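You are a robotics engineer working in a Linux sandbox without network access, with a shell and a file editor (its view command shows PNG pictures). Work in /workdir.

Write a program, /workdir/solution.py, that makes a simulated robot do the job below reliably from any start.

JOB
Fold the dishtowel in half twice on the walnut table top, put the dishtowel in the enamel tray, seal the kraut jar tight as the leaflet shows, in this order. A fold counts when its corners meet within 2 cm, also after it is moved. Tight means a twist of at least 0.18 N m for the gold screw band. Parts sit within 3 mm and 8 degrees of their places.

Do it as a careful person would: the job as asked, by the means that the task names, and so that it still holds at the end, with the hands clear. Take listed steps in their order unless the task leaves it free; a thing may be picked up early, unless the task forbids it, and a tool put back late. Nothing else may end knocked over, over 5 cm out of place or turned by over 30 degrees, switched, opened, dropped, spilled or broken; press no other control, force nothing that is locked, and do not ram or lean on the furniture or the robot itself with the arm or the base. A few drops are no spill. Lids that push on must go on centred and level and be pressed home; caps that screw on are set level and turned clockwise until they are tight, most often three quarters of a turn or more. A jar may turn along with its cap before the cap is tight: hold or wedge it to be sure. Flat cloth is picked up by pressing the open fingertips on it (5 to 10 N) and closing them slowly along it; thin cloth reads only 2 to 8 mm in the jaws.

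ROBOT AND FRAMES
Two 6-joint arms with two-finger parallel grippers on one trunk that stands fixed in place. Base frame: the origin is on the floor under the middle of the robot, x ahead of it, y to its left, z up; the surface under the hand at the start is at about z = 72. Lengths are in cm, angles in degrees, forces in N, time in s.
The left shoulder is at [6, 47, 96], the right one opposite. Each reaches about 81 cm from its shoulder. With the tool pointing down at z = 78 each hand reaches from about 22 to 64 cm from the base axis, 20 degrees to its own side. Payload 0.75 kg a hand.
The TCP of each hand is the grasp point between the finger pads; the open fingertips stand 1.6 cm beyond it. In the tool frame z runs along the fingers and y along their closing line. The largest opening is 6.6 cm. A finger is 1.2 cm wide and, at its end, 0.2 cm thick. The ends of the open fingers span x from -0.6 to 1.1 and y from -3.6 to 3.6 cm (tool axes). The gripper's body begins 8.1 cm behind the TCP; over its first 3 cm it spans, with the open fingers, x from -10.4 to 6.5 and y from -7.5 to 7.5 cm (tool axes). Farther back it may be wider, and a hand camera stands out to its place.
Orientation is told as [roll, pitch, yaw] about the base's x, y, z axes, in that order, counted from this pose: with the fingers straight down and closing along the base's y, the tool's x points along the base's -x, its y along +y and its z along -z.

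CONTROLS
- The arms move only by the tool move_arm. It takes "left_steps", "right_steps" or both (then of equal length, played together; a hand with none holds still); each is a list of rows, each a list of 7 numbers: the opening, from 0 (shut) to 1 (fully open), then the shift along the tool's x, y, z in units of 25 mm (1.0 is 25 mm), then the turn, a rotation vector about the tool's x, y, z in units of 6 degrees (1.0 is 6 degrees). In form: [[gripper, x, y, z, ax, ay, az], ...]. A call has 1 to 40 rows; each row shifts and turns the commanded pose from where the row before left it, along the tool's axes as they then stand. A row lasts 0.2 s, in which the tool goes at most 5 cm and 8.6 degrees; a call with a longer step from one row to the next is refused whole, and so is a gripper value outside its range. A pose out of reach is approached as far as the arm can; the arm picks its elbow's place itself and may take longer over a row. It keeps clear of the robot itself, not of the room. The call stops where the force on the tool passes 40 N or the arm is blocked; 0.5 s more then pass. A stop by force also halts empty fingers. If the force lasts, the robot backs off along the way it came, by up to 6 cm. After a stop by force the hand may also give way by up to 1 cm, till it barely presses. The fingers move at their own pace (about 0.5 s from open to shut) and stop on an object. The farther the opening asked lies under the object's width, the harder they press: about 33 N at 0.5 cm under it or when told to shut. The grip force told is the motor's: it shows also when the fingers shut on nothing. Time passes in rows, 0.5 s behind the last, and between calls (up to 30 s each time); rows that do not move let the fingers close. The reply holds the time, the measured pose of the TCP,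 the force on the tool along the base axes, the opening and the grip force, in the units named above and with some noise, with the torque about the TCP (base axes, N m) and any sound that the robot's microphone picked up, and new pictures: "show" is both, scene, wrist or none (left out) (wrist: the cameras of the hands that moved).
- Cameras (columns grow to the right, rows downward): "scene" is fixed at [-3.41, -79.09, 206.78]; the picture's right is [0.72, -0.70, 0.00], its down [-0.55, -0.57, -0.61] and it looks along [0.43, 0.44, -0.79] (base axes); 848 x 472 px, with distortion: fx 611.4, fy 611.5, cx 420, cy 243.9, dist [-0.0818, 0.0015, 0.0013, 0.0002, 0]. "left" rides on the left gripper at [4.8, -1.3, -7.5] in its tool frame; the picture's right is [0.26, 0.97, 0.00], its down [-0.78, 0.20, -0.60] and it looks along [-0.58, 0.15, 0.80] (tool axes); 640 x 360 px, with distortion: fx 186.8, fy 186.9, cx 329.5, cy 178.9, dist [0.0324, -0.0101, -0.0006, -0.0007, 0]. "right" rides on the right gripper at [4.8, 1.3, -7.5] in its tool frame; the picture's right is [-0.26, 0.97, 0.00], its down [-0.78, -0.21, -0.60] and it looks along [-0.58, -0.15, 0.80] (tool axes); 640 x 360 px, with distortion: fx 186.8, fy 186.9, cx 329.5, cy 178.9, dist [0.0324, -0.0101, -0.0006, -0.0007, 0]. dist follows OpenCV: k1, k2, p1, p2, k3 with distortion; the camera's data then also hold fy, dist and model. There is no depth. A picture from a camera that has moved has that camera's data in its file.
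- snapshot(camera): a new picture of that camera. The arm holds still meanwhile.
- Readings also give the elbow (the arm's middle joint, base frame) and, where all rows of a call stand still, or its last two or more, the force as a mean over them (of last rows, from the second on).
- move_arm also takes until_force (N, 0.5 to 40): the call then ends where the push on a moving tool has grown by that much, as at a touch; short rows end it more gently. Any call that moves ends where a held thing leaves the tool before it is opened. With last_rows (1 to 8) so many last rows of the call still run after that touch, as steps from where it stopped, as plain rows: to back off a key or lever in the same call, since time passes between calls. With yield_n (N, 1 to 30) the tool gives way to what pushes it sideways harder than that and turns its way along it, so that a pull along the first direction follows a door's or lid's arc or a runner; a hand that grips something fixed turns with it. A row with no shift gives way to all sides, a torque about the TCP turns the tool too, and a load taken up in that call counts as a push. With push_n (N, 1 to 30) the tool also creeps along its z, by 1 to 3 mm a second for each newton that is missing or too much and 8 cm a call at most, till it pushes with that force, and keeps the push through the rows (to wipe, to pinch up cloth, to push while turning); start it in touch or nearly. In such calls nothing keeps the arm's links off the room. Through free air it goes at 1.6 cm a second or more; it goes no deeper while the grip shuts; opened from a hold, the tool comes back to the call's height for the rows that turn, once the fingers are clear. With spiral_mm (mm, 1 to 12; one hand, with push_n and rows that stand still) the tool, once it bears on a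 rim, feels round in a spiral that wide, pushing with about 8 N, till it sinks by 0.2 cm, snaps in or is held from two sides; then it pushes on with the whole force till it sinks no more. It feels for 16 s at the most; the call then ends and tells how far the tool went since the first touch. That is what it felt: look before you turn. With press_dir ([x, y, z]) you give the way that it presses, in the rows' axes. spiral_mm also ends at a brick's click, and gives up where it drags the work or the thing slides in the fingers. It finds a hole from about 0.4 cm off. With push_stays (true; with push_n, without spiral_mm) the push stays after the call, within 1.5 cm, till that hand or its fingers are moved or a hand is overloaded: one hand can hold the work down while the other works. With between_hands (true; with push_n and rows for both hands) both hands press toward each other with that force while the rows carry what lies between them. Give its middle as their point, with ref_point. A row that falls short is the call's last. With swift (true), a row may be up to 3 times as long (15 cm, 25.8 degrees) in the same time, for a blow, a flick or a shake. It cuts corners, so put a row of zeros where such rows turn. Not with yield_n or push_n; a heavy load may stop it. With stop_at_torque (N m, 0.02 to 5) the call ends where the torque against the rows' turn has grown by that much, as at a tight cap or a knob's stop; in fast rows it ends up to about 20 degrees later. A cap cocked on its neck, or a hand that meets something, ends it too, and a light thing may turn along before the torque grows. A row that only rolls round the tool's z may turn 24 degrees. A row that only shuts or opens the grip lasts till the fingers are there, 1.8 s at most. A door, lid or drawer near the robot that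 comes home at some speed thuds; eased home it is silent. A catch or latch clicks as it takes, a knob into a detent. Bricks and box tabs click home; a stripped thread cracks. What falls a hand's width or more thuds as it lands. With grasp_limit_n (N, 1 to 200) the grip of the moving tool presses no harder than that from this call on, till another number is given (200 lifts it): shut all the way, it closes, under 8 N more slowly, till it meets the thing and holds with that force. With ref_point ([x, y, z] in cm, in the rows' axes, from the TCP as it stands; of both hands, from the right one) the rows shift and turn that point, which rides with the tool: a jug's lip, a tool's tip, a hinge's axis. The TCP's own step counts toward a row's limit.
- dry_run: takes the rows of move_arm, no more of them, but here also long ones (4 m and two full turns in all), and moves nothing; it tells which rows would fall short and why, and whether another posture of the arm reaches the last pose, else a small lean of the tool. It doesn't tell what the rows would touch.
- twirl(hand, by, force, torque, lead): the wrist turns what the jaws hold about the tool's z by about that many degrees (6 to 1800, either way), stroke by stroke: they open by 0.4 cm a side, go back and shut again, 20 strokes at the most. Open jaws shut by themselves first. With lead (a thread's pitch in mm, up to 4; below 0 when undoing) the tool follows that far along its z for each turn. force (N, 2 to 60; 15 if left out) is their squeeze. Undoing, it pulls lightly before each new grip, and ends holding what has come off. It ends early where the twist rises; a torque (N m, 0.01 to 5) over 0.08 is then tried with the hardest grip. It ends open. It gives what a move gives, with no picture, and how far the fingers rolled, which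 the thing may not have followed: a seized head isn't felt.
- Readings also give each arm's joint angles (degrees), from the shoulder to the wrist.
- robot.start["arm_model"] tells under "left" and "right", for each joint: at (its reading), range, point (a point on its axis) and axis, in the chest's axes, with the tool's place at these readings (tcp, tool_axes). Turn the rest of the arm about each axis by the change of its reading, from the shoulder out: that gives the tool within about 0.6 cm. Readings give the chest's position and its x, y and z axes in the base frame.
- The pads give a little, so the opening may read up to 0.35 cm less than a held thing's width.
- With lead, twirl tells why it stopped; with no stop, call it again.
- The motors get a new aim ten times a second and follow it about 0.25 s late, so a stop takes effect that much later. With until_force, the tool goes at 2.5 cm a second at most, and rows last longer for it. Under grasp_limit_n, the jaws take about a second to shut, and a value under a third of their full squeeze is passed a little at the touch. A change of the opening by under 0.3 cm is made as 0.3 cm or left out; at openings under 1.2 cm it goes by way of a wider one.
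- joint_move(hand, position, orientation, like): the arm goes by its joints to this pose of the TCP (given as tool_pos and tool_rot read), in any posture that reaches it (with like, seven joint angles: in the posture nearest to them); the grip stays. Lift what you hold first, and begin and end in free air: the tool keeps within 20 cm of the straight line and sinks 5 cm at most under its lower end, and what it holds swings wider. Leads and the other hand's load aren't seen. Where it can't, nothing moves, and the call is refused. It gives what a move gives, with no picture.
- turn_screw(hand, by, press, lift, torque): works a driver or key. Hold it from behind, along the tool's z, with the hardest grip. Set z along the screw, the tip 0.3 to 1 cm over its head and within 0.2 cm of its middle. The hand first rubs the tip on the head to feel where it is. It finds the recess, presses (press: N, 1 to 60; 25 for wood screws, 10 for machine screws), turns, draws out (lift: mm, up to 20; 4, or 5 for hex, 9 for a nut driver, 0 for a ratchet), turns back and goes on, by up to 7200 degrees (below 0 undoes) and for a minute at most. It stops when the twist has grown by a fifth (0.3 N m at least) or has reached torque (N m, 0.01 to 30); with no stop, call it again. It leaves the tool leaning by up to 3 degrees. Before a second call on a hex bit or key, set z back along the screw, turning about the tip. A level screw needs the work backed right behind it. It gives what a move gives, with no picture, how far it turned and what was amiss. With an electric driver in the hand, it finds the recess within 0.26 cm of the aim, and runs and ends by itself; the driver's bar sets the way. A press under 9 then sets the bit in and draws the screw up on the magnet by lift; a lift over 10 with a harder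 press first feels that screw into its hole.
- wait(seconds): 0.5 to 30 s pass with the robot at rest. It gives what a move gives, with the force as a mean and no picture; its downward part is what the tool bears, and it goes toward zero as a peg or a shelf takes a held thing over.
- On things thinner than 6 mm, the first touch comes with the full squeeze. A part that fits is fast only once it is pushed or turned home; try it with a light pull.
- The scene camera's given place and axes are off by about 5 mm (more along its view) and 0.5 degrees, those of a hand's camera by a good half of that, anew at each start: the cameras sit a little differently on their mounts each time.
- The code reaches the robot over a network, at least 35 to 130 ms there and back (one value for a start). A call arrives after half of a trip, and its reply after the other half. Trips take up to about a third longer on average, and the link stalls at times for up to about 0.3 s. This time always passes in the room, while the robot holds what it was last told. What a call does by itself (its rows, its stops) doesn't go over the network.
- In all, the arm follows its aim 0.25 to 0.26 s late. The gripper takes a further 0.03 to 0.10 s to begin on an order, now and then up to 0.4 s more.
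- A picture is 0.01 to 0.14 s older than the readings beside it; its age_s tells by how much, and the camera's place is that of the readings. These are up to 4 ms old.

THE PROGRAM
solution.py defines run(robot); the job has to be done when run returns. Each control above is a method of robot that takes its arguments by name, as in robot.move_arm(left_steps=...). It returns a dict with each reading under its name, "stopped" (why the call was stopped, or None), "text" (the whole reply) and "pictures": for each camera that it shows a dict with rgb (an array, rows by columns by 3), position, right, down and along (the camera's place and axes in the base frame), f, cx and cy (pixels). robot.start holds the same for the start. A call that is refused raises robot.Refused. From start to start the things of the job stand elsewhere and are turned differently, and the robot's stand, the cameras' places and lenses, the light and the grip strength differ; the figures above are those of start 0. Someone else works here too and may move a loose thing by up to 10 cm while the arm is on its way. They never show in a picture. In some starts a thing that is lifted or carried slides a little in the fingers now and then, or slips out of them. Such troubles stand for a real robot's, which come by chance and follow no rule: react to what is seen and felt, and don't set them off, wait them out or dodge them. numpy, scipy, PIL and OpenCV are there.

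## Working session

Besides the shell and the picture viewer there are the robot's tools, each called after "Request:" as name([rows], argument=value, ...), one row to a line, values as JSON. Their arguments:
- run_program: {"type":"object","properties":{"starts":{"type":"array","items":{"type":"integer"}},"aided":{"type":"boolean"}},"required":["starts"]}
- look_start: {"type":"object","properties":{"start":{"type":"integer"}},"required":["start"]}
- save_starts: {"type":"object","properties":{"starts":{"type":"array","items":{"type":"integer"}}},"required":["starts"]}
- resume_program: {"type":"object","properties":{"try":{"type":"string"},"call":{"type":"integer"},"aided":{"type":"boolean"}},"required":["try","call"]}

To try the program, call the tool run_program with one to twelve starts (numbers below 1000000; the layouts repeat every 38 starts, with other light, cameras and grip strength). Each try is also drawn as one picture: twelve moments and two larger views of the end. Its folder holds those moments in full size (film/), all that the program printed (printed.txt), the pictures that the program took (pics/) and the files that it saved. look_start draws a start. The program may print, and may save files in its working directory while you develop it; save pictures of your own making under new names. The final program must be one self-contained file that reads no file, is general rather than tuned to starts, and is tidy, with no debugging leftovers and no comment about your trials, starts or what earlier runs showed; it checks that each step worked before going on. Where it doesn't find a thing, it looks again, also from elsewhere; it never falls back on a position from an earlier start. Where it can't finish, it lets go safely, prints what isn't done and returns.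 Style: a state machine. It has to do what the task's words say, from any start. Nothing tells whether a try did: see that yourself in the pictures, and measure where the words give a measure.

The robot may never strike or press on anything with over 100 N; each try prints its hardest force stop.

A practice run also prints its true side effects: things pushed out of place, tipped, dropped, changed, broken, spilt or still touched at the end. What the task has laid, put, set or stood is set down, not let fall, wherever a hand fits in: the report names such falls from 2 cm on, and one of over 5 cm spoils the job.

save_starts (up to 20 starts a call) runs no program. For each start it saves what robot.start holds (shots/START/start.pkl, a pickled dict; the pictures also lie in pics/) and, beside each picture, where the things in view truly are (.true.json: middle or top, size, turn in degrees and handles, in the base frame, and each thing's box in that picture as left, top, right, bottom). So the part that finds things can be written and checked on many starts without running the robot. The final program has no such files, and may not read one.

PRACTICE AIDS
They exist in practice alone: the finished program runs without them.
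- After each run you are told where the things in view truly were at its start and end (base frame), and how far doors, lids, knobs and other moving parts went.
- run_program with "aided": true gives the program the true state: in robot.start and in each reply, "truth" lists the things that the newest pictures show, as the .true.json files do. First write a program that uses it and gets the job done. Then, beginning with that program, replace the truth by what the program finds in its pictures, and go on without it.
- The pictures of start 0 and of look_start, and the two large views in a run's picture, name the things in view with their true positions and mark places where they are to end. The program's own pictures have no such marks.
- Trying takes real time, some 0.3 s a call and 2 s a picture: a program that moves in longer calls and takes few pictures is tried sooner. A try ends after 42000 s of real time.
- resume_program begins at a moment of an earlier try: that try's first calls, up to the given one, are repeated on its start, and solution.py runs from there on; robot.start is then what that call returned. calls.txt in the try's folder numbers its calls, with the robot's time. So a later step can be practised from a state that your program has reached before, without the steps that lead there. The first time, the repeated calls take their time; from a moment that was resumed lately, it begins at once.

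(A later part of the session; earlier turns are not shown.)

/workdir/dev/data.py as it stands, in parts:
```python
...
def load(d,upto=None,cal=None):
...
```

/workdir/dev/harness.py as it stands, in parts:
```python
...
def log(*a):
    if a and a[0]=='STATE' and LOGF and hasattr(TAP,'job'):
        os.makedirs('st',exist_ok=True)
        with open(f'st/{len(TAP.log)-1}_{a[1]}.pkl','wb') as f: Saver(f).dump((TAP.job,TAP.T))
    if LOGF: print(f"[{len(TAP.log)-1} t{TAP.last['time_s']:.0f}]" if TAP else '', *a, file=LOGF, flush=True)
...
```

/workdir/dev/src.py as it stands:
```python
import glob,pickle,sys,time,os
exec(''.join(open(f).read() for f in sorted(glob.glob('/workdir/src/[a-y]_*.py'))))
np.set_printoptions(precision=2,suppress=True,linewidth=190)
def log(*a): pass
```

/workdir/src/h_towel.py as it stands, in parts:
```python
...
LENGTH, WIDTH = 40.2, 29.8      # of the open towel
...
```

```bash
cd /workdir && cat dev/harness.py dev/z2.py dev/p5.py dev/p4.py; cat dev/rs.py
```

```text
# ================================================================ DEV HARNESS
import os, pickle, time, traceback
np.set_printoptions(precision=2, suppress=True, linewidth=200)
START = int(os.getcwd().split("start")[-1].split("_")[0]) if "start" in os.getcwd() else -1
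LOGF = open('log.txt', 'w') if START >= 0 else None
NAMES=dict(weight='stoneware pickle weight',gasket='orange jar gasket',lid='white airlock lid',band='gold screw band',bung='black rubber bung',chamber='clear airlock chamber',bell='green airlock bell',cap='red airlock cap',jar='kraut jar',board='airlock parts board',tray='enamel tray',towel='dishtowel',leaflet='kraut jar leaflet',table='walnut table top')
class Tap:
    def __init__(s, r): s.r = r; s.start = r.start; s.Refused = r.Refused; s.log = [('start', {}, r.start, None)]; s.last = r.start; s.T = {}; s.rig = None; s.up(r.start); s.kept = []
    def up(s, r):
        for t in r.get('truth') or []: s.T[t['name']] = t
    def __getattr__(s, n):
        def f(**k):
            r = getattr(s.r, n)(**k); s.up(r)
            s.log.append((n, k, r, [(a.aim.copy(), a.goal, a.band.copy()) for a in s.rig.arms] if s.rig else None))
            if 'time_s' in r: s.last = r
            if r.get('stopped'): log('   STOP', r['stopped'][:150])
            for key in r:
                if 'out of reach' in key: log('   SHORT', key[:10], str(r[key])[:200])
                if any(w in key for w in ('sound', 'heard', 'click', 'microphone')): log('   SOUND', key, r[key])
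            return r
        return f
TAP = None
class Saver(pickle.Pickler):
    def persistent_id(s,o):
        if isinstance(o,Tap): return 'tap'
        if isinstance(o,View): return 'view'
        if isinstance(o,type) and globals().get(o.__name__) is o: return 'c'+o.__name__
class Loader(pickle.Unpickler):
    def persistent_load(s,k): return TAP if k=='tap' else None if k=='view' else globals()[k[1:]]
def log(*a):
    if a and a[0]=='STATE' and LOGF and hasattr(TAP,'job'):
        os.makedirs('st',exist_ok=True)
        with open(f'st/{len(TAP.log)-1}_{a[1]}.pkl','wb') as f: Saver(f).dump((TAP.job,TAP.T))
    if LOGF: print(f"[{len(TAP.log)-1} t{TAP.last['time_s']:.0f}]" if TAP else '', *a, file=LOGF, flush=True)
def describe(b):
    t = TAP.T.get(NAMES.get(b.name))
    return f"{b.name} {b.middle.round(1)} lean {b.lean:.0f} m{b.merit:.2f}" + (f" err {b.middle - t['centre']} T{t['tilt']}" if t else '')
def true_offset(n):
    t, j = TAP.T.get(NAMES[n]), TAP.T.get('kraut jar')
    return t and j and f"{np.subtract(t['centre'], j['centre'])[:2]} z{t['foot_top_z'][0] - 72:.1f} T{t['tilt']}"
def keep(sealer, views, base):
    h = sealer.handler
    TAP.kept.append((len(TAP.log) - 1, sealer.part, base.name, [(v.arm.name, v.eye.copy()) for v in views], {n: (b.foot, b.axis) for n, b in h.scene.bodies.items()}, h.load and (h.held().foot, h.held().axis)))
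def cached_calibration(rig, force=False):
    f = f'/workdir/dev/cal/{START}.v2'
    if os.path.exists(f) and not force:
        cal, features, tray = pickle.load(open(f, 'rb')); views = []
        for a, c in zip(rig.arms, cal): a.offsets, a.sag, a.mount, a.white = c
    else:
        views = survey(rig); features = calibrate(rig.arms, views)
        for a in rig.arms: balance_white(a, views)
        s = Scene(); s.add_tray(views); tray = s.boxes['tray']; tray = tray.middle, tray.half * 2, tray.axes
        pickle.dump(([(a.offsets, a.sag, a.mount, a.white) for a in rig.arms], features, tray), open(f, 'wb'))
    pickle.dump([(a.offsets, a.sag, a.mount) for a in rig.arms], open('cal.pkl', 'wb'))
    for a in rig.arms: a.goal = a.pose
    scene = Scene(); scene.boxes |= find_leaflet(features); scene.boxes['tray'] = Tray(*tray)
    return scene, views
def run(robot):
    global TAP
    TAP = Tap(robot)
    try: experiment(TAP)
    except Exception: log(traceback.format_exc()); print(traceback.format_exc()[-80:])
    finally: pickle.dump(TAP.log, open('log.pkl', 'wb')); pickle.dump(TAP.kept, open('kept.pkl', 'wb'))
def new_rig(tap):
    tap.rig = Rig(tap); return tap.rig
def st(s, tag): log(tag, s.handler.held().foot - s.target(s.entry).foot, s.arm.force, true_offset(s.part))
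POP={}
def moved(f):
    k=[k for k in TAP.kept if k[1]=='flat'][-1]; d=-(corners()-k[3])@f.patch.across; log('true near',d[[0,1]].round(1),'far',-d[[3,2]].round(1),[a.width for a in f.rig.arms])
def corners(): return np.array(TAP.T['dishtowel']['own_corners'])
def spread():
    C=corners(); return np.round([norm(C[i]-C[j]) for i,j in((0,3),(1,2),(0,1),(3,2),(0,2),(1,3))],1)
def note(f,tag,views=None):
    p=f.patch; C=corners(); H=np.array(TAP.T['dishtowel']['corners']); m=(C[0]+C[3])/2
    TAP.kept.append((len(TAP.log)-1,tag,(p.middle,p.heading,p.length,p.breadth),C,H))
    if tag=='flat': return log(tag,'err',(p.middle-C.mean(0))[:2],round(p.heading-bearing(C[0]-C[1]+C[3]-C[2]),1),round(p.length,1),round(p.breadth,1))
    if tag=='fitted': return log(tag,p.middle[:2],round(p.heading),round(p.length,1),round(p.breadth,1),'corners at',np.array([(C.mean(0)-p.middle)@p.along,(C.mean(0)-p.middle)@p.across]),H.tolist())
    if tag in('laid','pinned','slid','gripped','released','before','spun','raised','wall'): return log(tag,spread()[:2],' '.join(f"c{i}({(C[i]-p.middle)@p.along:+.1f},{(C[i]-p.middle)@p.across:+.1f},{C[i,2]-72:.1f})" for i in(0,3,2,1)))
    log(tag,'REL',' '.join(f"c{i}({(C[i]-m)@p.along:+.1f},{(C[i]-m)@p.across:+.1f})" for i in(0,3,2,1)),'max',spread().max(),'z',(C[[0,3,2,1],2]-72).round(1).tolist(),'top',TAP.T['dishtowel']['top_z'],'m',m[:2].round(1).tolist(),'w',TAP.rig.right.width)
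def true_left(f,c,hd):
    C=corners(); t=level(C[0]+C[3])/2+.65*toward(hd); log('left corner err',round((c-t)@toward(hd),2),round((c-t)@toward(hd+90),2),'heading',round(hd,1)); return c if c.any() else t
def true_scene(scene):
    T=TAP.T; scene.near_edge=T[NAMES['table']]['top'][0]-34.5
    for k in ['jar']+PARTS:
        if t:=T.get(NAMES[k]):
            b=Body(k,np.zeros(3),turn(UP*t['yaw']*1.7)@turn(X*t['tilt']*(t['tilt']>5))@UP); scene.bodies[k]=b.moved(np.array(t['centre'])-b.middle).resting(t['foot_top_z'][0] if t['tilt']<30 else 72)
    if t:=T.get(NAMES['board']): scene.boxes['board']=Box(at_height(t.get('centre',t.get('top')),72),(19.4,8.4,2),turn(UP*(t['yaw']+90)))

def dump_towel(job):
    rig,h=job.rig,job.handler; R=rig.right; C=corners()
    for a in rig.arms: job.free_hand(a)
    h.park(rig.left); c=np.array(TAP.T['dishtowel']['centre']); tray=h.scene.boxes['tray'].middle
    if c[1]<-24: return h.park(R)
    p=at_height(c+([-2,-14,0] if spread().max()>45 else [0,-3,0]),TABLE+.2+FINGER); p[0]=min(p[0],50); B=tool_axes(90,0)
    h.travel(R,(p+UP*3,B),6)
    for k in range(3):
        rig.move({R:[(p,B,6),(p,B,None,-UP*10)]},speed=5,free=False,still=1,may_stop=True); rig.grip([R],3,0,0); rig.move({R:[(p+UP*3,B)]},speed=6,free=False,may_stop=True)
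        if R.width>.1: break
    q=np.array([min(tray[0],50),tray[1]-6,84]); rig.move({R:[(p+[0,-8,8],B),(q,B),(q+[0,-8,-2],B)]},free=False,may_stop=True); rig.grip([R],JAWS); h.park(R)
def on_trouble(job,state):
    if state==job.give_up and MODE=='full' and 'jar' in job.scene.bodies and not hasattr(job,'dumped') and TASKS[3]!=job.undone[0] and len(job.sealer.stack)==1 and job.sealer.axes is None:
        job.dumped=1; job.handler.set_aside(); dump_towel(job); job.undone=job.undone[-1:]; return job.place_jar
    return state
_survey,_parts,_jar,_towel=Job.survey,Job.find_parts,Job.place_jar,Job.find_towel
def cached(job):
    if not os.path.exists(f'/workdir/dev/cal/{START}.v2') or START in FRESH:
        n=_survey(job); t=job.scene.boxes['tray']; pickle.dump([(a.offsets,a.sag,a.mount) for a in job.rig.arms],open('cal.pkl','wb')); return n
    job.scene.boxes=cached_calibration(job.rig)[0].boxes; job.scene.near_edge=TAP.T[NAMES['table']]['top'][0]-34.5
    return job.find_parts
def parts(job):
    if MODE!='cloth': _parts(job)
    else:
        true_scene(job.scene)
        for a in job.rig.arms: job.handler.park(a)
    if MODE=='seal': job.dumped=1; dump_towel(job); job.undone=job.undone[-1:]; return job.place_jar
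    if job.views: return job.find_towel
    C=corners(); job.folder.patch=Patch(C.mean(0)+[.4,-.4,0],bearing(C[0]-C[1]+C[3]-C[2])-1,LENGTH,WIDTH)
    return job.look_for_towel if START in LOOK else job.make_room
def jar(job): return _jar(job) if MODE!='cloth' else None
Job.survey,Job.find_parts,Job.place_jar=cached,parts,jar
def experiment(tap):
    global MODE
    MODE=next((m for m,ss in MODES.items() if START in ss),'full')
    if START in PLAN: globals().update(zip(KEYS,PLAN[START])); log(PLAN[START])
    if globals().get('RESUME'):
        job,T=Loader(open('/workdir/runs/'+RESUME,'rb')).load(); tap.T=T|tap.T; job.views=[]; job.first=RESUME.split('/')[-1].split('_',1)[1][:-4]
        tap.rig=job.rig; tap.job=job; return job.run()
    job=Job(tap); tap.rig=job.rig; tap.job=job; job.run()
MODES={}; FRESH=range(1000); LOOK=[]; KEYS=[]; PLAN={}; POP={}; SHORT=0
def moved(f): pass
_peck=Sealer.peck
def peck(s):
    if START in (30,70,107) and not hasattr(s,'shifted'):
        s.shifted=1; s.handler.load=s.handler.load.moved({30:X*.3,70:Y*.22-X*.1,107:-X*.2-Y*.2}[START])
        s.rig.move({s.arm:[s.holding(s.entry+.25)]},speed=3,still=1); s.rig.settle([s.arm],.05,4)
    return _peck(s)
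Sealer.peck=peck
MODES={'real':[30,32,51,69,49,24],'cloth':[68,70,89,107],'gasket':[3,5]}; FRESH=[30,32,51,69,49,24]; LOOK=[]; KEYS=['OVERHANG','INSET']; POP={}
PLAN={s:[3.0,4.0] for s in(68,70,89,107)}
def moved(f): pass
def jar(job):
    if START==49:
        job.handler.inspect('chamber'); log(describe(job.scene.bodies['chamber']))
Job.place_jar=jar
_p=Job.find_parts
def parts2(job):
    if MODE!='gasket': return _p(job)
    true_scene(job.scene); h,rig,arm=job.handler,job.rig,job.rig.left
    for a in rig.arms: h.park(a)
    C=corners(); job.scene.boxes['towel']=Box(C.mean(0),(30,40,0))
    b=h.inspect('gasket'); load,pose=h.grasps(b,40)[0]; h.pick(load,pose)
    spot=h.free_spots(b,b.foot)[0]; tg=Body('gasket',spot).resting(TABLE+.6); h.put_down(tg,tool_axes(bearing(spot-arm.shoulder))); rig.look(arm)
    V=[(0,2.5,14,0),(0,8,14,0),(30,8,14,0),(0,8,200,1),(30,8,200,1),(0,4,14,2),(30,4,14,2),(0,14,14,0),(30,2.5,14,0)]
    if START==5: V=[(0,8,7,0),(20,5,14,0),(0,5,200,1),(-20,8,14,0),(20,14,25,0),(0,2,200,2),(0,5,14,0),(20,5,200,1),(0,2.5,14,0)]
    for slant,push,limit,how in V:
        t=TAP.T[NAMES['gasket']]; b=Body('gasket',at_height(np.array(t['centre']),TABLE)); job.scene.bodies['gasket']=b
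        load=nominal_load('gasket',slant); pose=h.best_pose(load,b,bearing(b.middle-arm.shoulder)+30,('towel',),-3)
        if not pose: log('no pose',slant); continue
        v=h.travel(arm,raised(pose,1.6),6.5,look=True); b=b.aligned([v],[],1.2).fitted([v],[],(1,1,.08,.1,.1,.1)); pose=bringing(load,b.resting(TABLE),pose[1]); op=6.5
        if how==2: pose=pose[0]+pose[1][:,1]*2.34,pose[1]; op=2.0
        rig.move({arm:[(*raised(pose,1),op)]},speed=6,still=1); rig.move({arm:[pose]},speed=5,still=1); rig.settle([arm],.08,2); z0=arm.pose[0][2]; f0=arm.force[2]
        rig.move({arm:[(*raised(pose,-.15),None,-push*UP)]},speed=2,free=False,still=1,may_stop=True); z1=arm.pose[0][2]; f1=arm.force[2]
        if how==1: rig.grip([arm],5.7,5.3,4.9,4.6,4.6,grasp_limit_n=limit)
        else: rig.grip([arm],0,0,grasp_limit_n=limit)
        w=arm.width; z2=arm.pose[0][2]; tz=TAP.T[NAMES['gasket']]['foot_top_z']
        rig.move({arm:[pose,raised(pose,2)]},speed=4,free=False,still=1,may_stop=True); t=TAP.T[NAMES['gasket']]
        log('TRIAL',slant,push,limit,how,'dz',round(z0-pose[0][2],2),round(z1-pose[0][2],2),round(z2-pose[0][2],2),'f',f0,f1,'w',w,arm.width,'z',tz,t['foot_top_z'],t['tilt'],'bz',round(b.foot[2]-72,2))
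        rig.look(arm)
        rig.move({arm:[raised(pose,.1)]},speed=4,free=False,still=1,may_stop=True) if t['foot_top_z'][0]>72.5 else None
        rig.grip([arm],op,op); rig.move({arm:[raised(pose,2)]},speed=6,free=False,may_stop=True)
Job.find_parts=parts2
# rs.py COLS WIDTH run_start:pic:side ...  raw picture sheet -> v/a.png
import sys,cv2,numpy as np
cols,w=int(sys.argv[1]),int(sys.argv[2]); ims=[]
for a in sys.argv[3:]:
    d,c,side=a.split(':'); side={'l':'left','r':'right','s':'scene'}[side]
    im=cv2.imread(f'/workdir/runs/{d.replace("_","_start")}/pics/{int(c):03d}_{side}.png')
    im=cv2.resize(im,(w,w*360//640),interpolation=cv2.INTER_AREA); cv2.putText(im,a,(4,14),0,.5,(0,255,255),1); ims.append(im)
while len(ims)%cols: ims.append(ims[0]*0)
cv2.imwrite('/workdir/v/a.png',np.vstack([np.hstack(ims[i:i+cols]) for i in range(0,len(ims),cols)]))
```

```bash
cd /workdir && for s in 51 32 70 11 30; do echo == $s; grep -nE "\] (plan|flat|hems|laid|breadths|roll|corner|slid|gripped 0|gripped \[|dragged|left corner|landing|swung|landed|packet|taken|hanging|over REL|tray|shove|TROUBLE)" runs/051_start$s/log.txt | cut -d: -f2- | cut -c1-190 | head -24; done
```

```text
== 51
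[42 t135] plan [0. 0.] [0, 0] [34.   -5.12] 90 3.2 8
[44 t145] flat err [ 0.37 -0.38] -0.7 40.2 29.8
[51 t159] hems near [2.77 2.34] far [2.76 2.66]
[54 t169] laid [1.6 1.3] c0(+21.2,+6.8,0.1) c3(+19.6,+6.6,0.1) c2(-20.0,+6.6,0.1) c1(-18.9,+7.3,0.2)
[56 t169] breadths [12.44 13.09]
[58 t174] roll 46
[62 t182] corner [1.1 6.8]
[64 t183] corner [1.6 6.2]
[64 t183] slid [1.9 1.1] c0(+22.9,+5.6,0.1) c3(+21.0,+5.6,0.1) c2(-15.0,+14.1,0.1) c1(-13.9,+14.3,0.2)
[65 t186] TROUBLE take_end the strip's end is not in the fingers 
[73 t209] corner [1.4 6.8]
[75 t211] corner [2.4 6.6]
[75 t211] slid [1.8 1. ] c0(+23.2,+5.4,0.1) c3(+21.4,+5.4,0.1) c2(-13.8,+15.6,0.1) c1(-12.8,+15.7,0.2)
[76 t213] TROUBLE take_end_again the strip's end is not in the fingers 
[84 t236] corner [1.5 6.7]
[86 t238] corner [2.5 6.6]
[87 t239] TROUBLE take_end_again a move was cut short: right hand out of reach, approached as far as the arm can 
[95 t256] corner [1.4 6.7]
[97 t258] corner [2.3 6.6]
[98 t260] TROUBLE take_end_again a move was cut short: right hand out of reach, approached as far as the arm can 
[106 t277] corner [1.1 6.9]
[108 t279] corner [2.  6.7]
[108 t279] slid [1.7 1. ] c0(+23.2,+5.4,0.1) c3(+21.5,+5.4,0.1) c2(-13.6,+15.9,0.1) c1(-12.6,+16.1,0.2)
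[109 t281] TROUBLE take_end_again the strip's end is not in the fingers 
== 32
[43 t139] plan [-2.  0.] [0, 0] [ 34.   -11.72] 90 3.6 5
[48 t157] flat err [ 0.25 -0.03] -0.1 40.2 29.8
[56 t173] hems near [2.44 2.25] far [2.6  2.44]
[59 t184] laid [1.8 2. ] c0(+20.7,+6.3,0.1) c3(+18.9,+6.7,0.1) c2(-20.6,+5.6,0.1) c1(-19.1,+6.9,0.2)
[61 t184] breadths [12.57 13.04]
[63 t189] roll 46
[67 t196] corner [-1.  4.]
[69 t198] corner [-0.1  3.6]
[71 t199] corner [-0.  3.]
[71 t199] slid [1.9 1.1] c0(+21.1,+6.1,0.1) c3(+19.2,+6.4,0.1) c2(-18.4,+8.0,1.2) c1(-17.5,+8.5,0.7)
[74 t204] gripped [2.  0.9] c0(+21.4,+6.0,0.1) c3(+19.4,+6.2,0.1) c2(-18.5,+7.4,1.9) c1(-17.9,+7.9,1.5)
[76 t210] dragged REL c0(+0.9,-0.1) c3(-0.9,+0.1) c2(-32.7,-0.1) c1(-31.9,+0.4) max 37.3 z [0.1, 0.1, 16.4, 16.0] top 88.5 m [26.2, -9.5] w 0.26
[76 t210] left corner err 0.52 -0.1 heading 90
[77 t214] landing [ 29.61 -10.53   0.  ] 88.57114020177085 35
[78 t218] swung REL c0(+0.9,-0.1) c3(-1.0,+0.1) c2(-9.2,-1.5) c1(-9.2,-1.0) max 17.1 z [0.1, 0.1, 13.8, 12.7] top 85.8 m [26.2, -9.4] w 0.26
[80 t222] landed REL c0(+0.9,-0.1) c3(-0.9,+0.1) c2(-0.5,-1.4) c1(-0.6,-0.9) max 3.2 z [0.5, 0.1, 2.9, 1.8] top 75.7 m [26.2, -9.2] w 0.29
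[82 t228] packet REL c0(+0.9,-0.1) c3(-0.9,+0.1) c2(+1.1,-1.7) c1(+0.6,-1.0) max 3.0 z [0.1, 0.1, 1.2, 0.5] top 75.7 m [26.2, -9.2] w 6.58
[82 t228] shove [ 1. -3.] 21 0
[85 t238] packet REL c0(+0.9,-0.2) c3(-0.9,+0.2) c2(+0.7,-1.8) c1(+0.5,-1.0) max 2.8 z [0.1, 0.1, 1.1, 0.6] top 75.8 m [24.8, -12.6] w 6.58
[85 t238] shove [ 0. -1.] 4 0
[88 t246] packet REL c0(+0.9,-0.2) c3(-0.9,+0.2) c2(+0.7,-1.8) c1(+0.5,-1.0) max 2.8 z [0.1, 0.1, 1.1, 0.6] top 75.8 m [24.8, -13.4] w 6.58
[88 t246] shove [ 1. -1.] 7 0
[91 t255] packet REL c0(+1.0,-0.1) c3(-1.0,+0.1) c2(+0.8,-1.7) c1(+0.6,-1.0) max 2.7 z [0.1, 0.1, 1.0, 0.6] top 75.8 m [24.1, -15.0] w 6.58
[98 t268] taken REL c0(+0.9,-0.2) c3(-0.9,+0.2) c2(+0.8,-1.7) c1(+0.6,-1.0) max 2.7 z [0.1, 0.1, 1.0, 0.6] top 75.8 m [23.8, -14.2] w 0.29
== 70
[41 t138] plan [-2.  0.] [0, 0] [ 34.   -11.73] 90 3.7 5
[46 t156] flat err [ 0.43 -0.01] -0.3 40.2 29.8
[54 t173] hems near [2.25 2.27] far [2.44 2.39]
[57 t184] laid [2.  1.8] c0(+20.8,+6.3,0.1) c3(+18.9,+6.8,0.1) c2(-20.3,+6.2,0.1) c1(-18.8,+7.2,0.2)
[59 t184] breadths [12.81 13.05]
[61 t189] roll 46
[65 t197] corner [-0.8  3.9]
[67 t198] corner [-0.7  2.9]
[67 t198] slid [2.  1.2] c0(+21.2,+6.0,0.1) c3(+19.2,+6.4,0.1) c2(-18.4,+8.0,1.3) c1(-17.4,+8.5,0.9)
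[70 t204] gripped [2. 1.] c0(+21.4,+5.9,0.1) c3(+19.4,+6.3,0.1) c2(-18.6,+7.5,1.7) c1(-17.8,+8.0,1.4)
[72 t209] dragged REL c0(+1.0,-0.2) c3(-0.9,+0.2) c2(-32.6,-0.1) c1(-32.1,+0.3) max 37.3 z [0.1, 0.1, 16.4, 15.7] top 88.4 m [26.1, -9.4] w 0.25
[72 t209] left corner err 0.51 -0.32 heading 90
[73 t213] landing [ 29.74 -10.39   0.  ] 89.83418085171276 35
[74 t218] swung REL c0(+0.9,-0.2) c3(-0.9,+0.2) c2(-9.6,-1.1) c1(-10.2,-0.8) max 17.3 z [0.1, 0.1, 13.8, 13.0] top 85.8 m [26.1, -9.3] w 0.23
[76 t221] landed REL c0(+0.9,-0.2) c3(-1.0,+0.2) c2(-0.5,-0.7) c1(-0.3,-0.5) max 3.0 z [0.2, 0.1, 2.8, 1.4] top 75.6 m [26.2, -9.1] w 0.25
[78 t227] packet REL c0(+1.0,-0.2) c3(-1.0,+0.2) c2(+1.4,-1.0) c1(+0.5,-0.3) max 2.6 z [0.1, 0.1, 0.6, 0.4] top 75.6 m [26.1, -9.2] w 6.57
[78 t227] shove [ 2. -4.] 20 0
[81 t237] packet REL c0(+1.0,-0.3) c3(-1.0,+0.3) c2(+1.0,-1.1) c1(+0.4,-0.4) max 2.5 z [0.1, 0.1, 0.5, 0.4] top 75.6 m [24.9, -13.9] w 6.57
[82 t240] packet REL c0(+1.0,-0.3) c3(-1.0,+0.3) c2(+1.0,-1.1) c1(+0.4,-0.4) max 2.5 z [0.1, 0.1, 0.5, 0.4] top 75.6 m [24.9, -13.9] w 6.57
[82 t240] shove [ 1. -2.] 2 0
[85 t250] packet REL c0(+0.9,-0.2) c3(-0.9,+0.2) c2(+0.9,-1.0) c1(+0.5,-0.4) max 2.2 z [0.1, 0.1, 0.5, 0.4] top 75.6 m [25.2, -15.0] w 6.57
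[90 t261] taken REL c0(+0.9,-0.2) c3(-0.9,+0.2) c2(+1.0,-1.0) c1(+0.5,-0.3) max 2.3 z [0.1, 0.1, 0.5, 0.4] top 78.1 m [25.1, -15.0] w 0.7
[90 t261] tray 136 31 -32 48
[91 t266] hanging REL c0(+0.9,+0.2) c3(-0.9,-0.2) c2(+0.4,-0.1) c1(+0.5,-0.1) max 1.9 z [0.1, 0.1, 0.5, 0.3] top 82.1 m [35.2, -36.8] w 0.72
== 11
[39 t133] plan [0. 0.] [0, 0] [32.5  -6.08] 90 3.9 2
[41 t142] flat err [ 0.17 -0.39] -0.1 40.2 29.8
[48 t157] hems near [2.36 2.22] far [2.55 2.39]
[51 t167] laid [1.4 1.2] c0(+21.1,+6.6,0.1) c3(+19.7,+6.3,0.1) c2(-20.0,+6.5,0.1) c1(-18.9,+6.9,0.2)
[53 t167] breadths [12.81 13.09]
[55 t172] roll 46
[59 t179] corner [-1.2  3. ]
[59 t179] slid [1.5 1. ] c0(+21.4,+6.3,0.1) c3(+19.9,+6.1,0.1) c2(-19.2,+6.7,1.6) c1(-18.4,+7.1,1.1)
[62 t185] gripped [1.5 0.7] c0(+21.4,+6.3,0.1) c3(+19.9,+6.1,0.1) c2(-19.1,+6.4,2.1) c1(-18.6,+6.7,1.7)
[64 t191] dragged REL c0(+0.7,+0.1) c3(-0.6,-0.1) c2(-32.7,-1.6) c1(-32.2,-1.2) max 37.3 z [0.2, 0.1, 16.9, 16.3] top 88.9 m [24.6, -10.6] w 0.22
[64 t191] left corner err -0.36 0.12 heading 90
[65 t195] landing [ 27.62 -12.46   0.  ] 93.01112237037151 35
[66 t199] swung REL c0(+0.7,+0.1) c3(-0.6,-0.1) c2(-10.1,-1.0) c1(-10.3,-0.6) max 17.8 z [0.2, 0.1, 14.3, 13.4] top 86.3 m [24.6, -10.6] w 0.22
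[68 t203] landed REL c0(+0.7,+0.1) c3(-0.6,-0.1) c2(-1.3,-0.1) c1(-1.3,+0.1) max 3.7 z [0.4, 0.1, 3.5, 2.4] top 75.5 m [24.7, -10.0] w 0.24
[70 t209] packet REL c0(+0.7,+0.1) c3(-0.7,-0.1) c2(+0.0,+0.2) c1(-0.4,+0.4) max 1.4 z [0.2, 0.1, 0.6, 0.5] top 74.3 m [24.6, -10.1] w 6.6
[70 t209] shove [6. 5.] 29 0
[73 t219] packet REL c0(+0.7,+0.1) c3(-0.7,-0.1) c2(-0.2,+0.4) c1(-0.5,+0.6) max 1.4 z [0.2, 0.1, 0.6, 0.5] top 74.6 m [26.5, -9.6] w 6.6
[78 t229] taken REL c0(+0.7,+0.1) c3(-0.7,-0.1) c2(-0.1,+0.4) c1(-0.4,+0.5) max 1.4 z [0.2, 0.1, 0.6, 0.5] top 74.9 m [26.3, -8.9] w 0.48
[78 t229] tray 116 31 -1 48
[79 t235] hanging REL c0(+0.7,+0.1) c3(-0.7,-0.1) c2(-0.8,+1.2) c1(-0.7,+0.8) max 1.8 z [0.3, 0.1, 0.5, 0.4] top 78.8 m [36.1, -28.8] w 0.48
[80 t237] over REL c0(+0.5,+0.2) c3(-0.5,-0.2) c2(-1.3,+1.9) c1(-1.2,+1.8) max 2.5 z [0.6, 0.5, 0.9, 0.7] top 77.0 m [40.9, -38.9] w 0.46
[83 t244] packet REL c0(+0.5,+0.2) c3(-0.5,-0.2) c2(-1.2,+1.9) c1(-1.1,+1.8) max 2.5 z [0.6, 0.5, 0.9, 0.7] top 75.3 m [40.5, -38.3] w 6.55
[111 t303] gripped 0.86
== 30
[23 t84] plan [0. 0.] [0, 0] [32.5   3.48] 90 0.9 29
[25 t112] flat err [ 0.46 -0.76] -1.1 40.2 29.8
[32 t128] hems near [2.36 2.11] far [2.18 2.36]
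[35 t138] laid [1.5 1.4] c0(+21.2,+7.0,0.1) c3(+19.7,+7.3,0.1) c2(-19.5,+6.8,0.1) c1(-18.2,+7.3,0.2)
[37 t138] breadths [12.58 13.19]
[39 t143] roll 39
[43 t151] corner [-0.8  5.6]
[45 t152] corner [-0.5  3.3]
[45 t152] slid [1.5 1.1] c0(+21.5,+6.9,0.1) c3(+20.0,+7.1,0.1) c2(-17.5,+9.2,0.7) c1(-16.5,+9.4,0.4)
[48 t158] gripped [1.6 0.9] c0(+21.9,+6.5,0.1) c3(+20.3,+6.8,0.1) c2(-17.6,+8.7,1.4) c1(-16.8,+9.0,1.0)
[50 t165] dragged REL c0(+0.7,+0.1) c3(-0.8,-0.1) c2(-33.5,-1.5) c1(-32.6,-1.1) max 37.8 z [-0.3, -1.0, 15.7, 15.2] top 88.1 m [22.2, -1.2] w 0.22
[50 t165] left corner err -0.28 -0.05 heading 90
[51 t168] landing [25.85 -2.98  0.  ] 91.11592172712861 23
[52 t173] swung REL c0(+0.7,+0.1) c3(-0.8,-0.1) c2(-10.9,-1.4) c1(-11.0,-1.0) max 18.2 z [-0.4, -1.1, 13.5, 12.3] top 85.5 m [22.2, -1.2] w 0.22
[54 t176] landed REL c0(+0.7,+0.0) c3(-0.8,-0.0) c2(-2.1,-1.1) c1(-1.4,-0.7) max 4.1 z [0.8, -0.9, 2.8, 1.5] top 76.7 m [22.2, -0.6] w 0.22
[56 t182] packet REL c0(+0.8,+0.0) c3(-0.8,-0.0) c2(-0.2,-0.9) c1(-0.8,-0.5) max 2.3 z [-0.1, -1.1, 0.9, 0.6] top 76.5 m [22.2, -0.7] w 6.59
[56 t182] shove [20.  4.] -16 3
[59 t196] packet REL c0(+0.8,-0.1) c3(-0.8,+0.1) c2(-0.0,-1.7) c1(-0.7,-0.9) max 2.2 z [0.1, 0.1, 1.1, 0.7] top 76.2 m [44.3, 5.6] w 6.59
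[65 t208] taken REL c0(+0.8,-0.1) c3(-0.8,+0.1) c2(-0.1,-1.7) c1(-0.8,-0.8) max 2.1 z [0.1, 0.1, 1.0, 0.7] top 76.1 m [44.5, 6.2] w 0.85
[65 t208] tray 72 31 3 48
[66 t214] hanging REL c0(+0.8,-0.2) c3(-0.8,+0.2) c2(-0.4,-1.6) c1(-1.0,-0.7) max 1.9 z [0.1, 0.1, 0.7, 0.4] top 80.3 m [40.8, -15.8] w 0.85
[67 t216] over REL c0(+0.7,-0.2) c3(-0.7,+0.2) c2(-0.7,-1.4) c1(-1.1,-0.6) max 2.0 z [0.5, 0.5, 1.3, 1.0] top 77.8 m [37.2, -26.4] w 0.81
[70 t224] packet REL c0(+0.6,-0.2) c3(-0.6,+0.2) c2(-0.1,-1.5) c1(-0.7,-0.7) max 1.8 z [0.5, 0.5, 1.1, 0.9] top 76.4 m [38.6, -25.2] w 6.59
[96 t280] gripped 0.89
```

```bash
cd /workdir && ls runs/051_start51/pics | tail -20 | tr '\n' ' '; python3 dev/rs.py 3 520 051_51:62:r 051_51:64:r 051_11:59:r 051_32:67:r 051_32:69:r 051_32:71:r 051_30:43:r 051_30:45:r 051_70:67:r; cat runs/051_start51/calls.txt | sed -n 55,68p | cut -c1-160
```

```text
494_left.json 494_left.png 502_left.json 502_left.png 506_left.json 506_left.png 507_right.json 507_right.png 519_left.json 519_left.png 521_left.json 521_left.png 523_right.json 523_right.png 528_left.json 528_left.png 530_left.json 530_left.png 532_right.json 532_right.png 55 169.0 s snapshot
56 169.1 s snapshot
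57 171.5 s move_arm
58 173.7 s move_arm
59 174.9 s move_arm
60 179.5 s move_arm
61 181.5 s move_arm
62 181.6 s snapshot
63 183.4 s move_arm
64 183.4 s snapshot
65 185.9 s move_arm
66 192.5 s move_arm
67 194.5 s move_arm
68 198.3 s move_arm[ WARN:0@0.008] global loadsave.cpp:275 findDecoder imread_('/workdir/runs/051_start51/pics/062_right.png'): can't open/read file: check file path/integrity
Traceback (most recent call last):
  File "/workdir/dev/rs.py", line 7, in <module>
    im=cv2.resize(im,(w,w*360//640),interpolation=cv2.INTER_AREA); cv2.putText(im,a,(4,14),0,.5,(0,255,255),1); ims.append(im)
cv2.error: OpenCV(4.12.0) /io/opencv/modules/imgproc/src/resize.cpp:4208: error: (-215:Assertion failed) !ssize.empty() in function 'resize'
```

```bash
cd /workdir && ls runs/051_start51/pics | grep png | head -70 | tr '\n' ' '; cat dev/raw.py; sed -n 1,60p dev/data.py
```

```text
000_left.png 000_right.png 000_scene.png 001_left.png 001_right.png 002_left.png 002_right.png 003_left.png 003_right.png 005_left.png 005_right.png 006_left.png 006_right.png 007_left.png 007_right.png 009_left.png 009_right.png 010_left.png 010_right.png 011_left.png 011_right.png 013_left.png 013_right.png 014_left.png 014_right.png 015_left.png 015_right.png 017_left.png 017_right.png 018_left.png 018_right.png 022_left.png 023_left.png 025_left.png 026_left.png 027_left.png 029_left.png 030_left.png 032_left.png 035_left.png 036_left.png 038_left.png 046_left.png 048_left.png 057_left.png 059_right.png 067_left.png 068_right.png 073_left.png 074_right.png 081_right.png 083_right.png 094_right.png 096_right.png 107_right.png 109_right.png 119_right.png 121_right.png 132_right.png 134_right.png 144_right.png 146_right.png 162_left.png 163_left.png 164_left.png 181_left.png 183_left.png 186_left.png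 187_left.png 188_left.png # views from a clean run's pictures, with the calibration of a dev run of the same start
exec(open('/workdir/dev/data.py').read())
import json,glob
def raw_views(d,dev,nums,side='left',width=6.6):
    arms,views,T=load(dev,30); a=arms[side=='right']; a0=Arm(side,pickle.load(open(dev+'/log.pkl','rb'))[0][2]); out=[]
    for n in nums:
        f=f'{d}/pics/{n:03d}_{side}'
        if not os.path.exists(f+'.png'): continue
        p=json.load(open(f+'.json')); p['rgb']=cv2.imread(f+'.png')[...,::-1]
        axes=camera_axes(p)@a0.mount[1].T; pos=np.array(p['position'])-axes@a0.mount[0]
        a.q=a0.joints_for(pos,axes); a.width=width; v=View(p,a); v.call=n; out.append(v)
    return arms,out,T
exec(open('/workdir/dev/src.py').read())
NAMES=dict(weight='stoneware pickle weight',gasket='orange jar gasket',lid='white airlock lid',band='gold screw band',bung='black rubber bung',chamber='clear airlock chamber',bell='green airlock bell',cap='red airlock cap',jar='kraut jar',board='airlock parts board',tray='enamel tray',towel='dishtowel',leaflet='kraut jar leaflet',table='walnut table top')
SURVEYS={s:f'/workdir/runs/020_start{s}' for s in(0,1,2,7,9,11,15,18,20,22,29,34)}; SURVEYS.update({s:f'/workdir/runs/013_start{s}' for s in(6,8,10,13)}); SURVEYS.update({s:f'/workdir/runs/009_start{s}' for s in(3,4,5,14)})
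def load(d,upto=None,cal=None):
    L=pickle.load(open(d+'/log.pkl','rb')); s=int(d.split('start')[-1].split('_')[0]); arms=[Arm(n,L[0][2]) for n in('left','right')]
    f=d+'/cal.pkl' if os.path.exists(d+'/cal.pkl') else f'/workdir/dev/cal/{s}.pkl'
    for a,c in zip(arms,pickle.load(open(f,'rb'))): a.offsets,a.sag,a.mount=c
    views=[];T={}
    for i,e in enumerate(L[:upto]):
        r=e[2]
        for t in r.get('truth') or []: T[t['name']]=t
        if 'left_tool_pos' in r:
            for a in arms: a.read(r)
        for a in arms:
            if a.name in (r.get('pictures') or {}): v=View(r['pictures'][a.name],a); v.call=i; v.T={k:T[n] for k,n in NAMES.items() if n in T}; views.append(v)
    for a in arms:
        if any(v.arm is a for v in views): balance_white(a,views[:30])
    return arms,views,{k:T[n] for k,n in NAMES.items() if n in T}
def draw(v,bodies,c=None,r=60,k=4,others=()):
    p=v.project(bodies[0].middle if c is None else c); M=np.array([[-k,0,k*(r+p[0])],[0,-k,k*(r+p[1])]],float)
    im=cv2.warpAffine(v.rgb,M,(int(2*r*k),int(2*r*k)),flags=cv2.INTER_CUBIC)
    for b in bodies:
        P=b.edges(v,list(bodies)+list(others))[0]
        for q in v.project(P)@M[:,:2].T+M[:,2]: cv2.circle(im,(int(round(q[0])),int(round(q[1]))),1,(255,0,255),-1)
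    return im[...,::-1]
def sheet(ims,n=4,f='v/a.png'):
    ims=list(ims); ims+=[ims[0]*0]*(-len(ims)%n); cv2.imwrite(f,np.vstack([np.hstack(ims[i:i+n]) for i in range(0,len(ims),n)]))
def profile(pairs,r1,z0,z1,st=.02,others=()):
    """pairs: (body, view). mean edginess over (r,z) on the half facing the eye and the far half"""
    R=np.arange(.1,r1,st);Z=np.arange(z1,z0,-st); acc=np.zeros((2,len(Z),len(R))); n=acc*0
    for b,v in pairs:
        f=unit(np.cross(b.axis,np.cross(v.eye-b.foot,b.axis))); s=np.cross(b.axis,f)
        for th in np.arange(0,6.28,.2):
            P=b.foot+Z[:,None,None]*b.axis+R[None,:,None]*(np.cos(th)*f+np.sin(th)*s); px,nn=v.normals(P,np.cos(th)*s-np.sin(th)*f)
            ok=v.shows(px); k=int(np.cos(th)<0); e=v.edginess(px,nn); acc[k]+=np.minimum(e/(1-e),5)*ok; n[k]+=ok
    return acc/(n+1),R,Z
def show_profile(pairs,r1,z0,z1,st=.02,k=2):
    A,R,Z=profile(pairs,r1,z0,z1,st); A=A/A.max((1,2),keepdims=True); im=np.stack([A[0],(A[0]*A[1])**.5,A[1]],-1)**1.5
    im=cv2.resize((im*255).astype(np.uint8),None,fx=k,fy=k,interpolation=cv2.INTER_CUBIC)
    for ring in pairs[0][0].rings:
        for r in ring[:2]:
            for z in ring[2:]: cv2.circle(im,(int(((r-.1)/st+.5)*k),int(((z1-z)/st+.5)*k)),3,(0,255,255),1)
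    return im
```

```bash
cd /workdir && cat > dev/lp.py <<'E'
# lp.py COLS WIDTH run_start:call:side ... pictures from log.pkl -> v/a.png
import sys,cv2,pickle,numpy as np
cols,w=int(sys.argv[1]),int(sys.argv[2]); ims=[]; C={}
for a in sys.argv[3:]:
    d,c,side=a.split(':'); side={'l':'left','r':'right','s':'scene'}[side]
    if d not in C: C={d:pickle.load(open(f'/workdir/runs/{d.replace("_","_start")}/log.pkl','rb'))}
    im=C[d][int(c)][2]['pictures'][side]['rgb'][...,::-1].copy()
    im=cv2.resize(im,(w,w*360//640),interpolation=cv2.INTER_AREA); cv2.putText(im,a,(4,14),0,.5,(0,255,255),1); ims.append(im)
while len(ims)%cols: ims.append(ims[0]*0)
cv2.imwrite('/workdir/v/a.png',np.vstack([np.hstack(ims[i:i+cols]) for i in range(0,len(ims),cols)]))
E
python3 dev/lp.py 3 560 051_51:62:r 051_51:64:r 051_11:59:r 051_32:67:r 051_32:69:r 051_32:71:r 051_30:43:r 051_30:45:r 051_70:67:r
```

```text
(no output)
```

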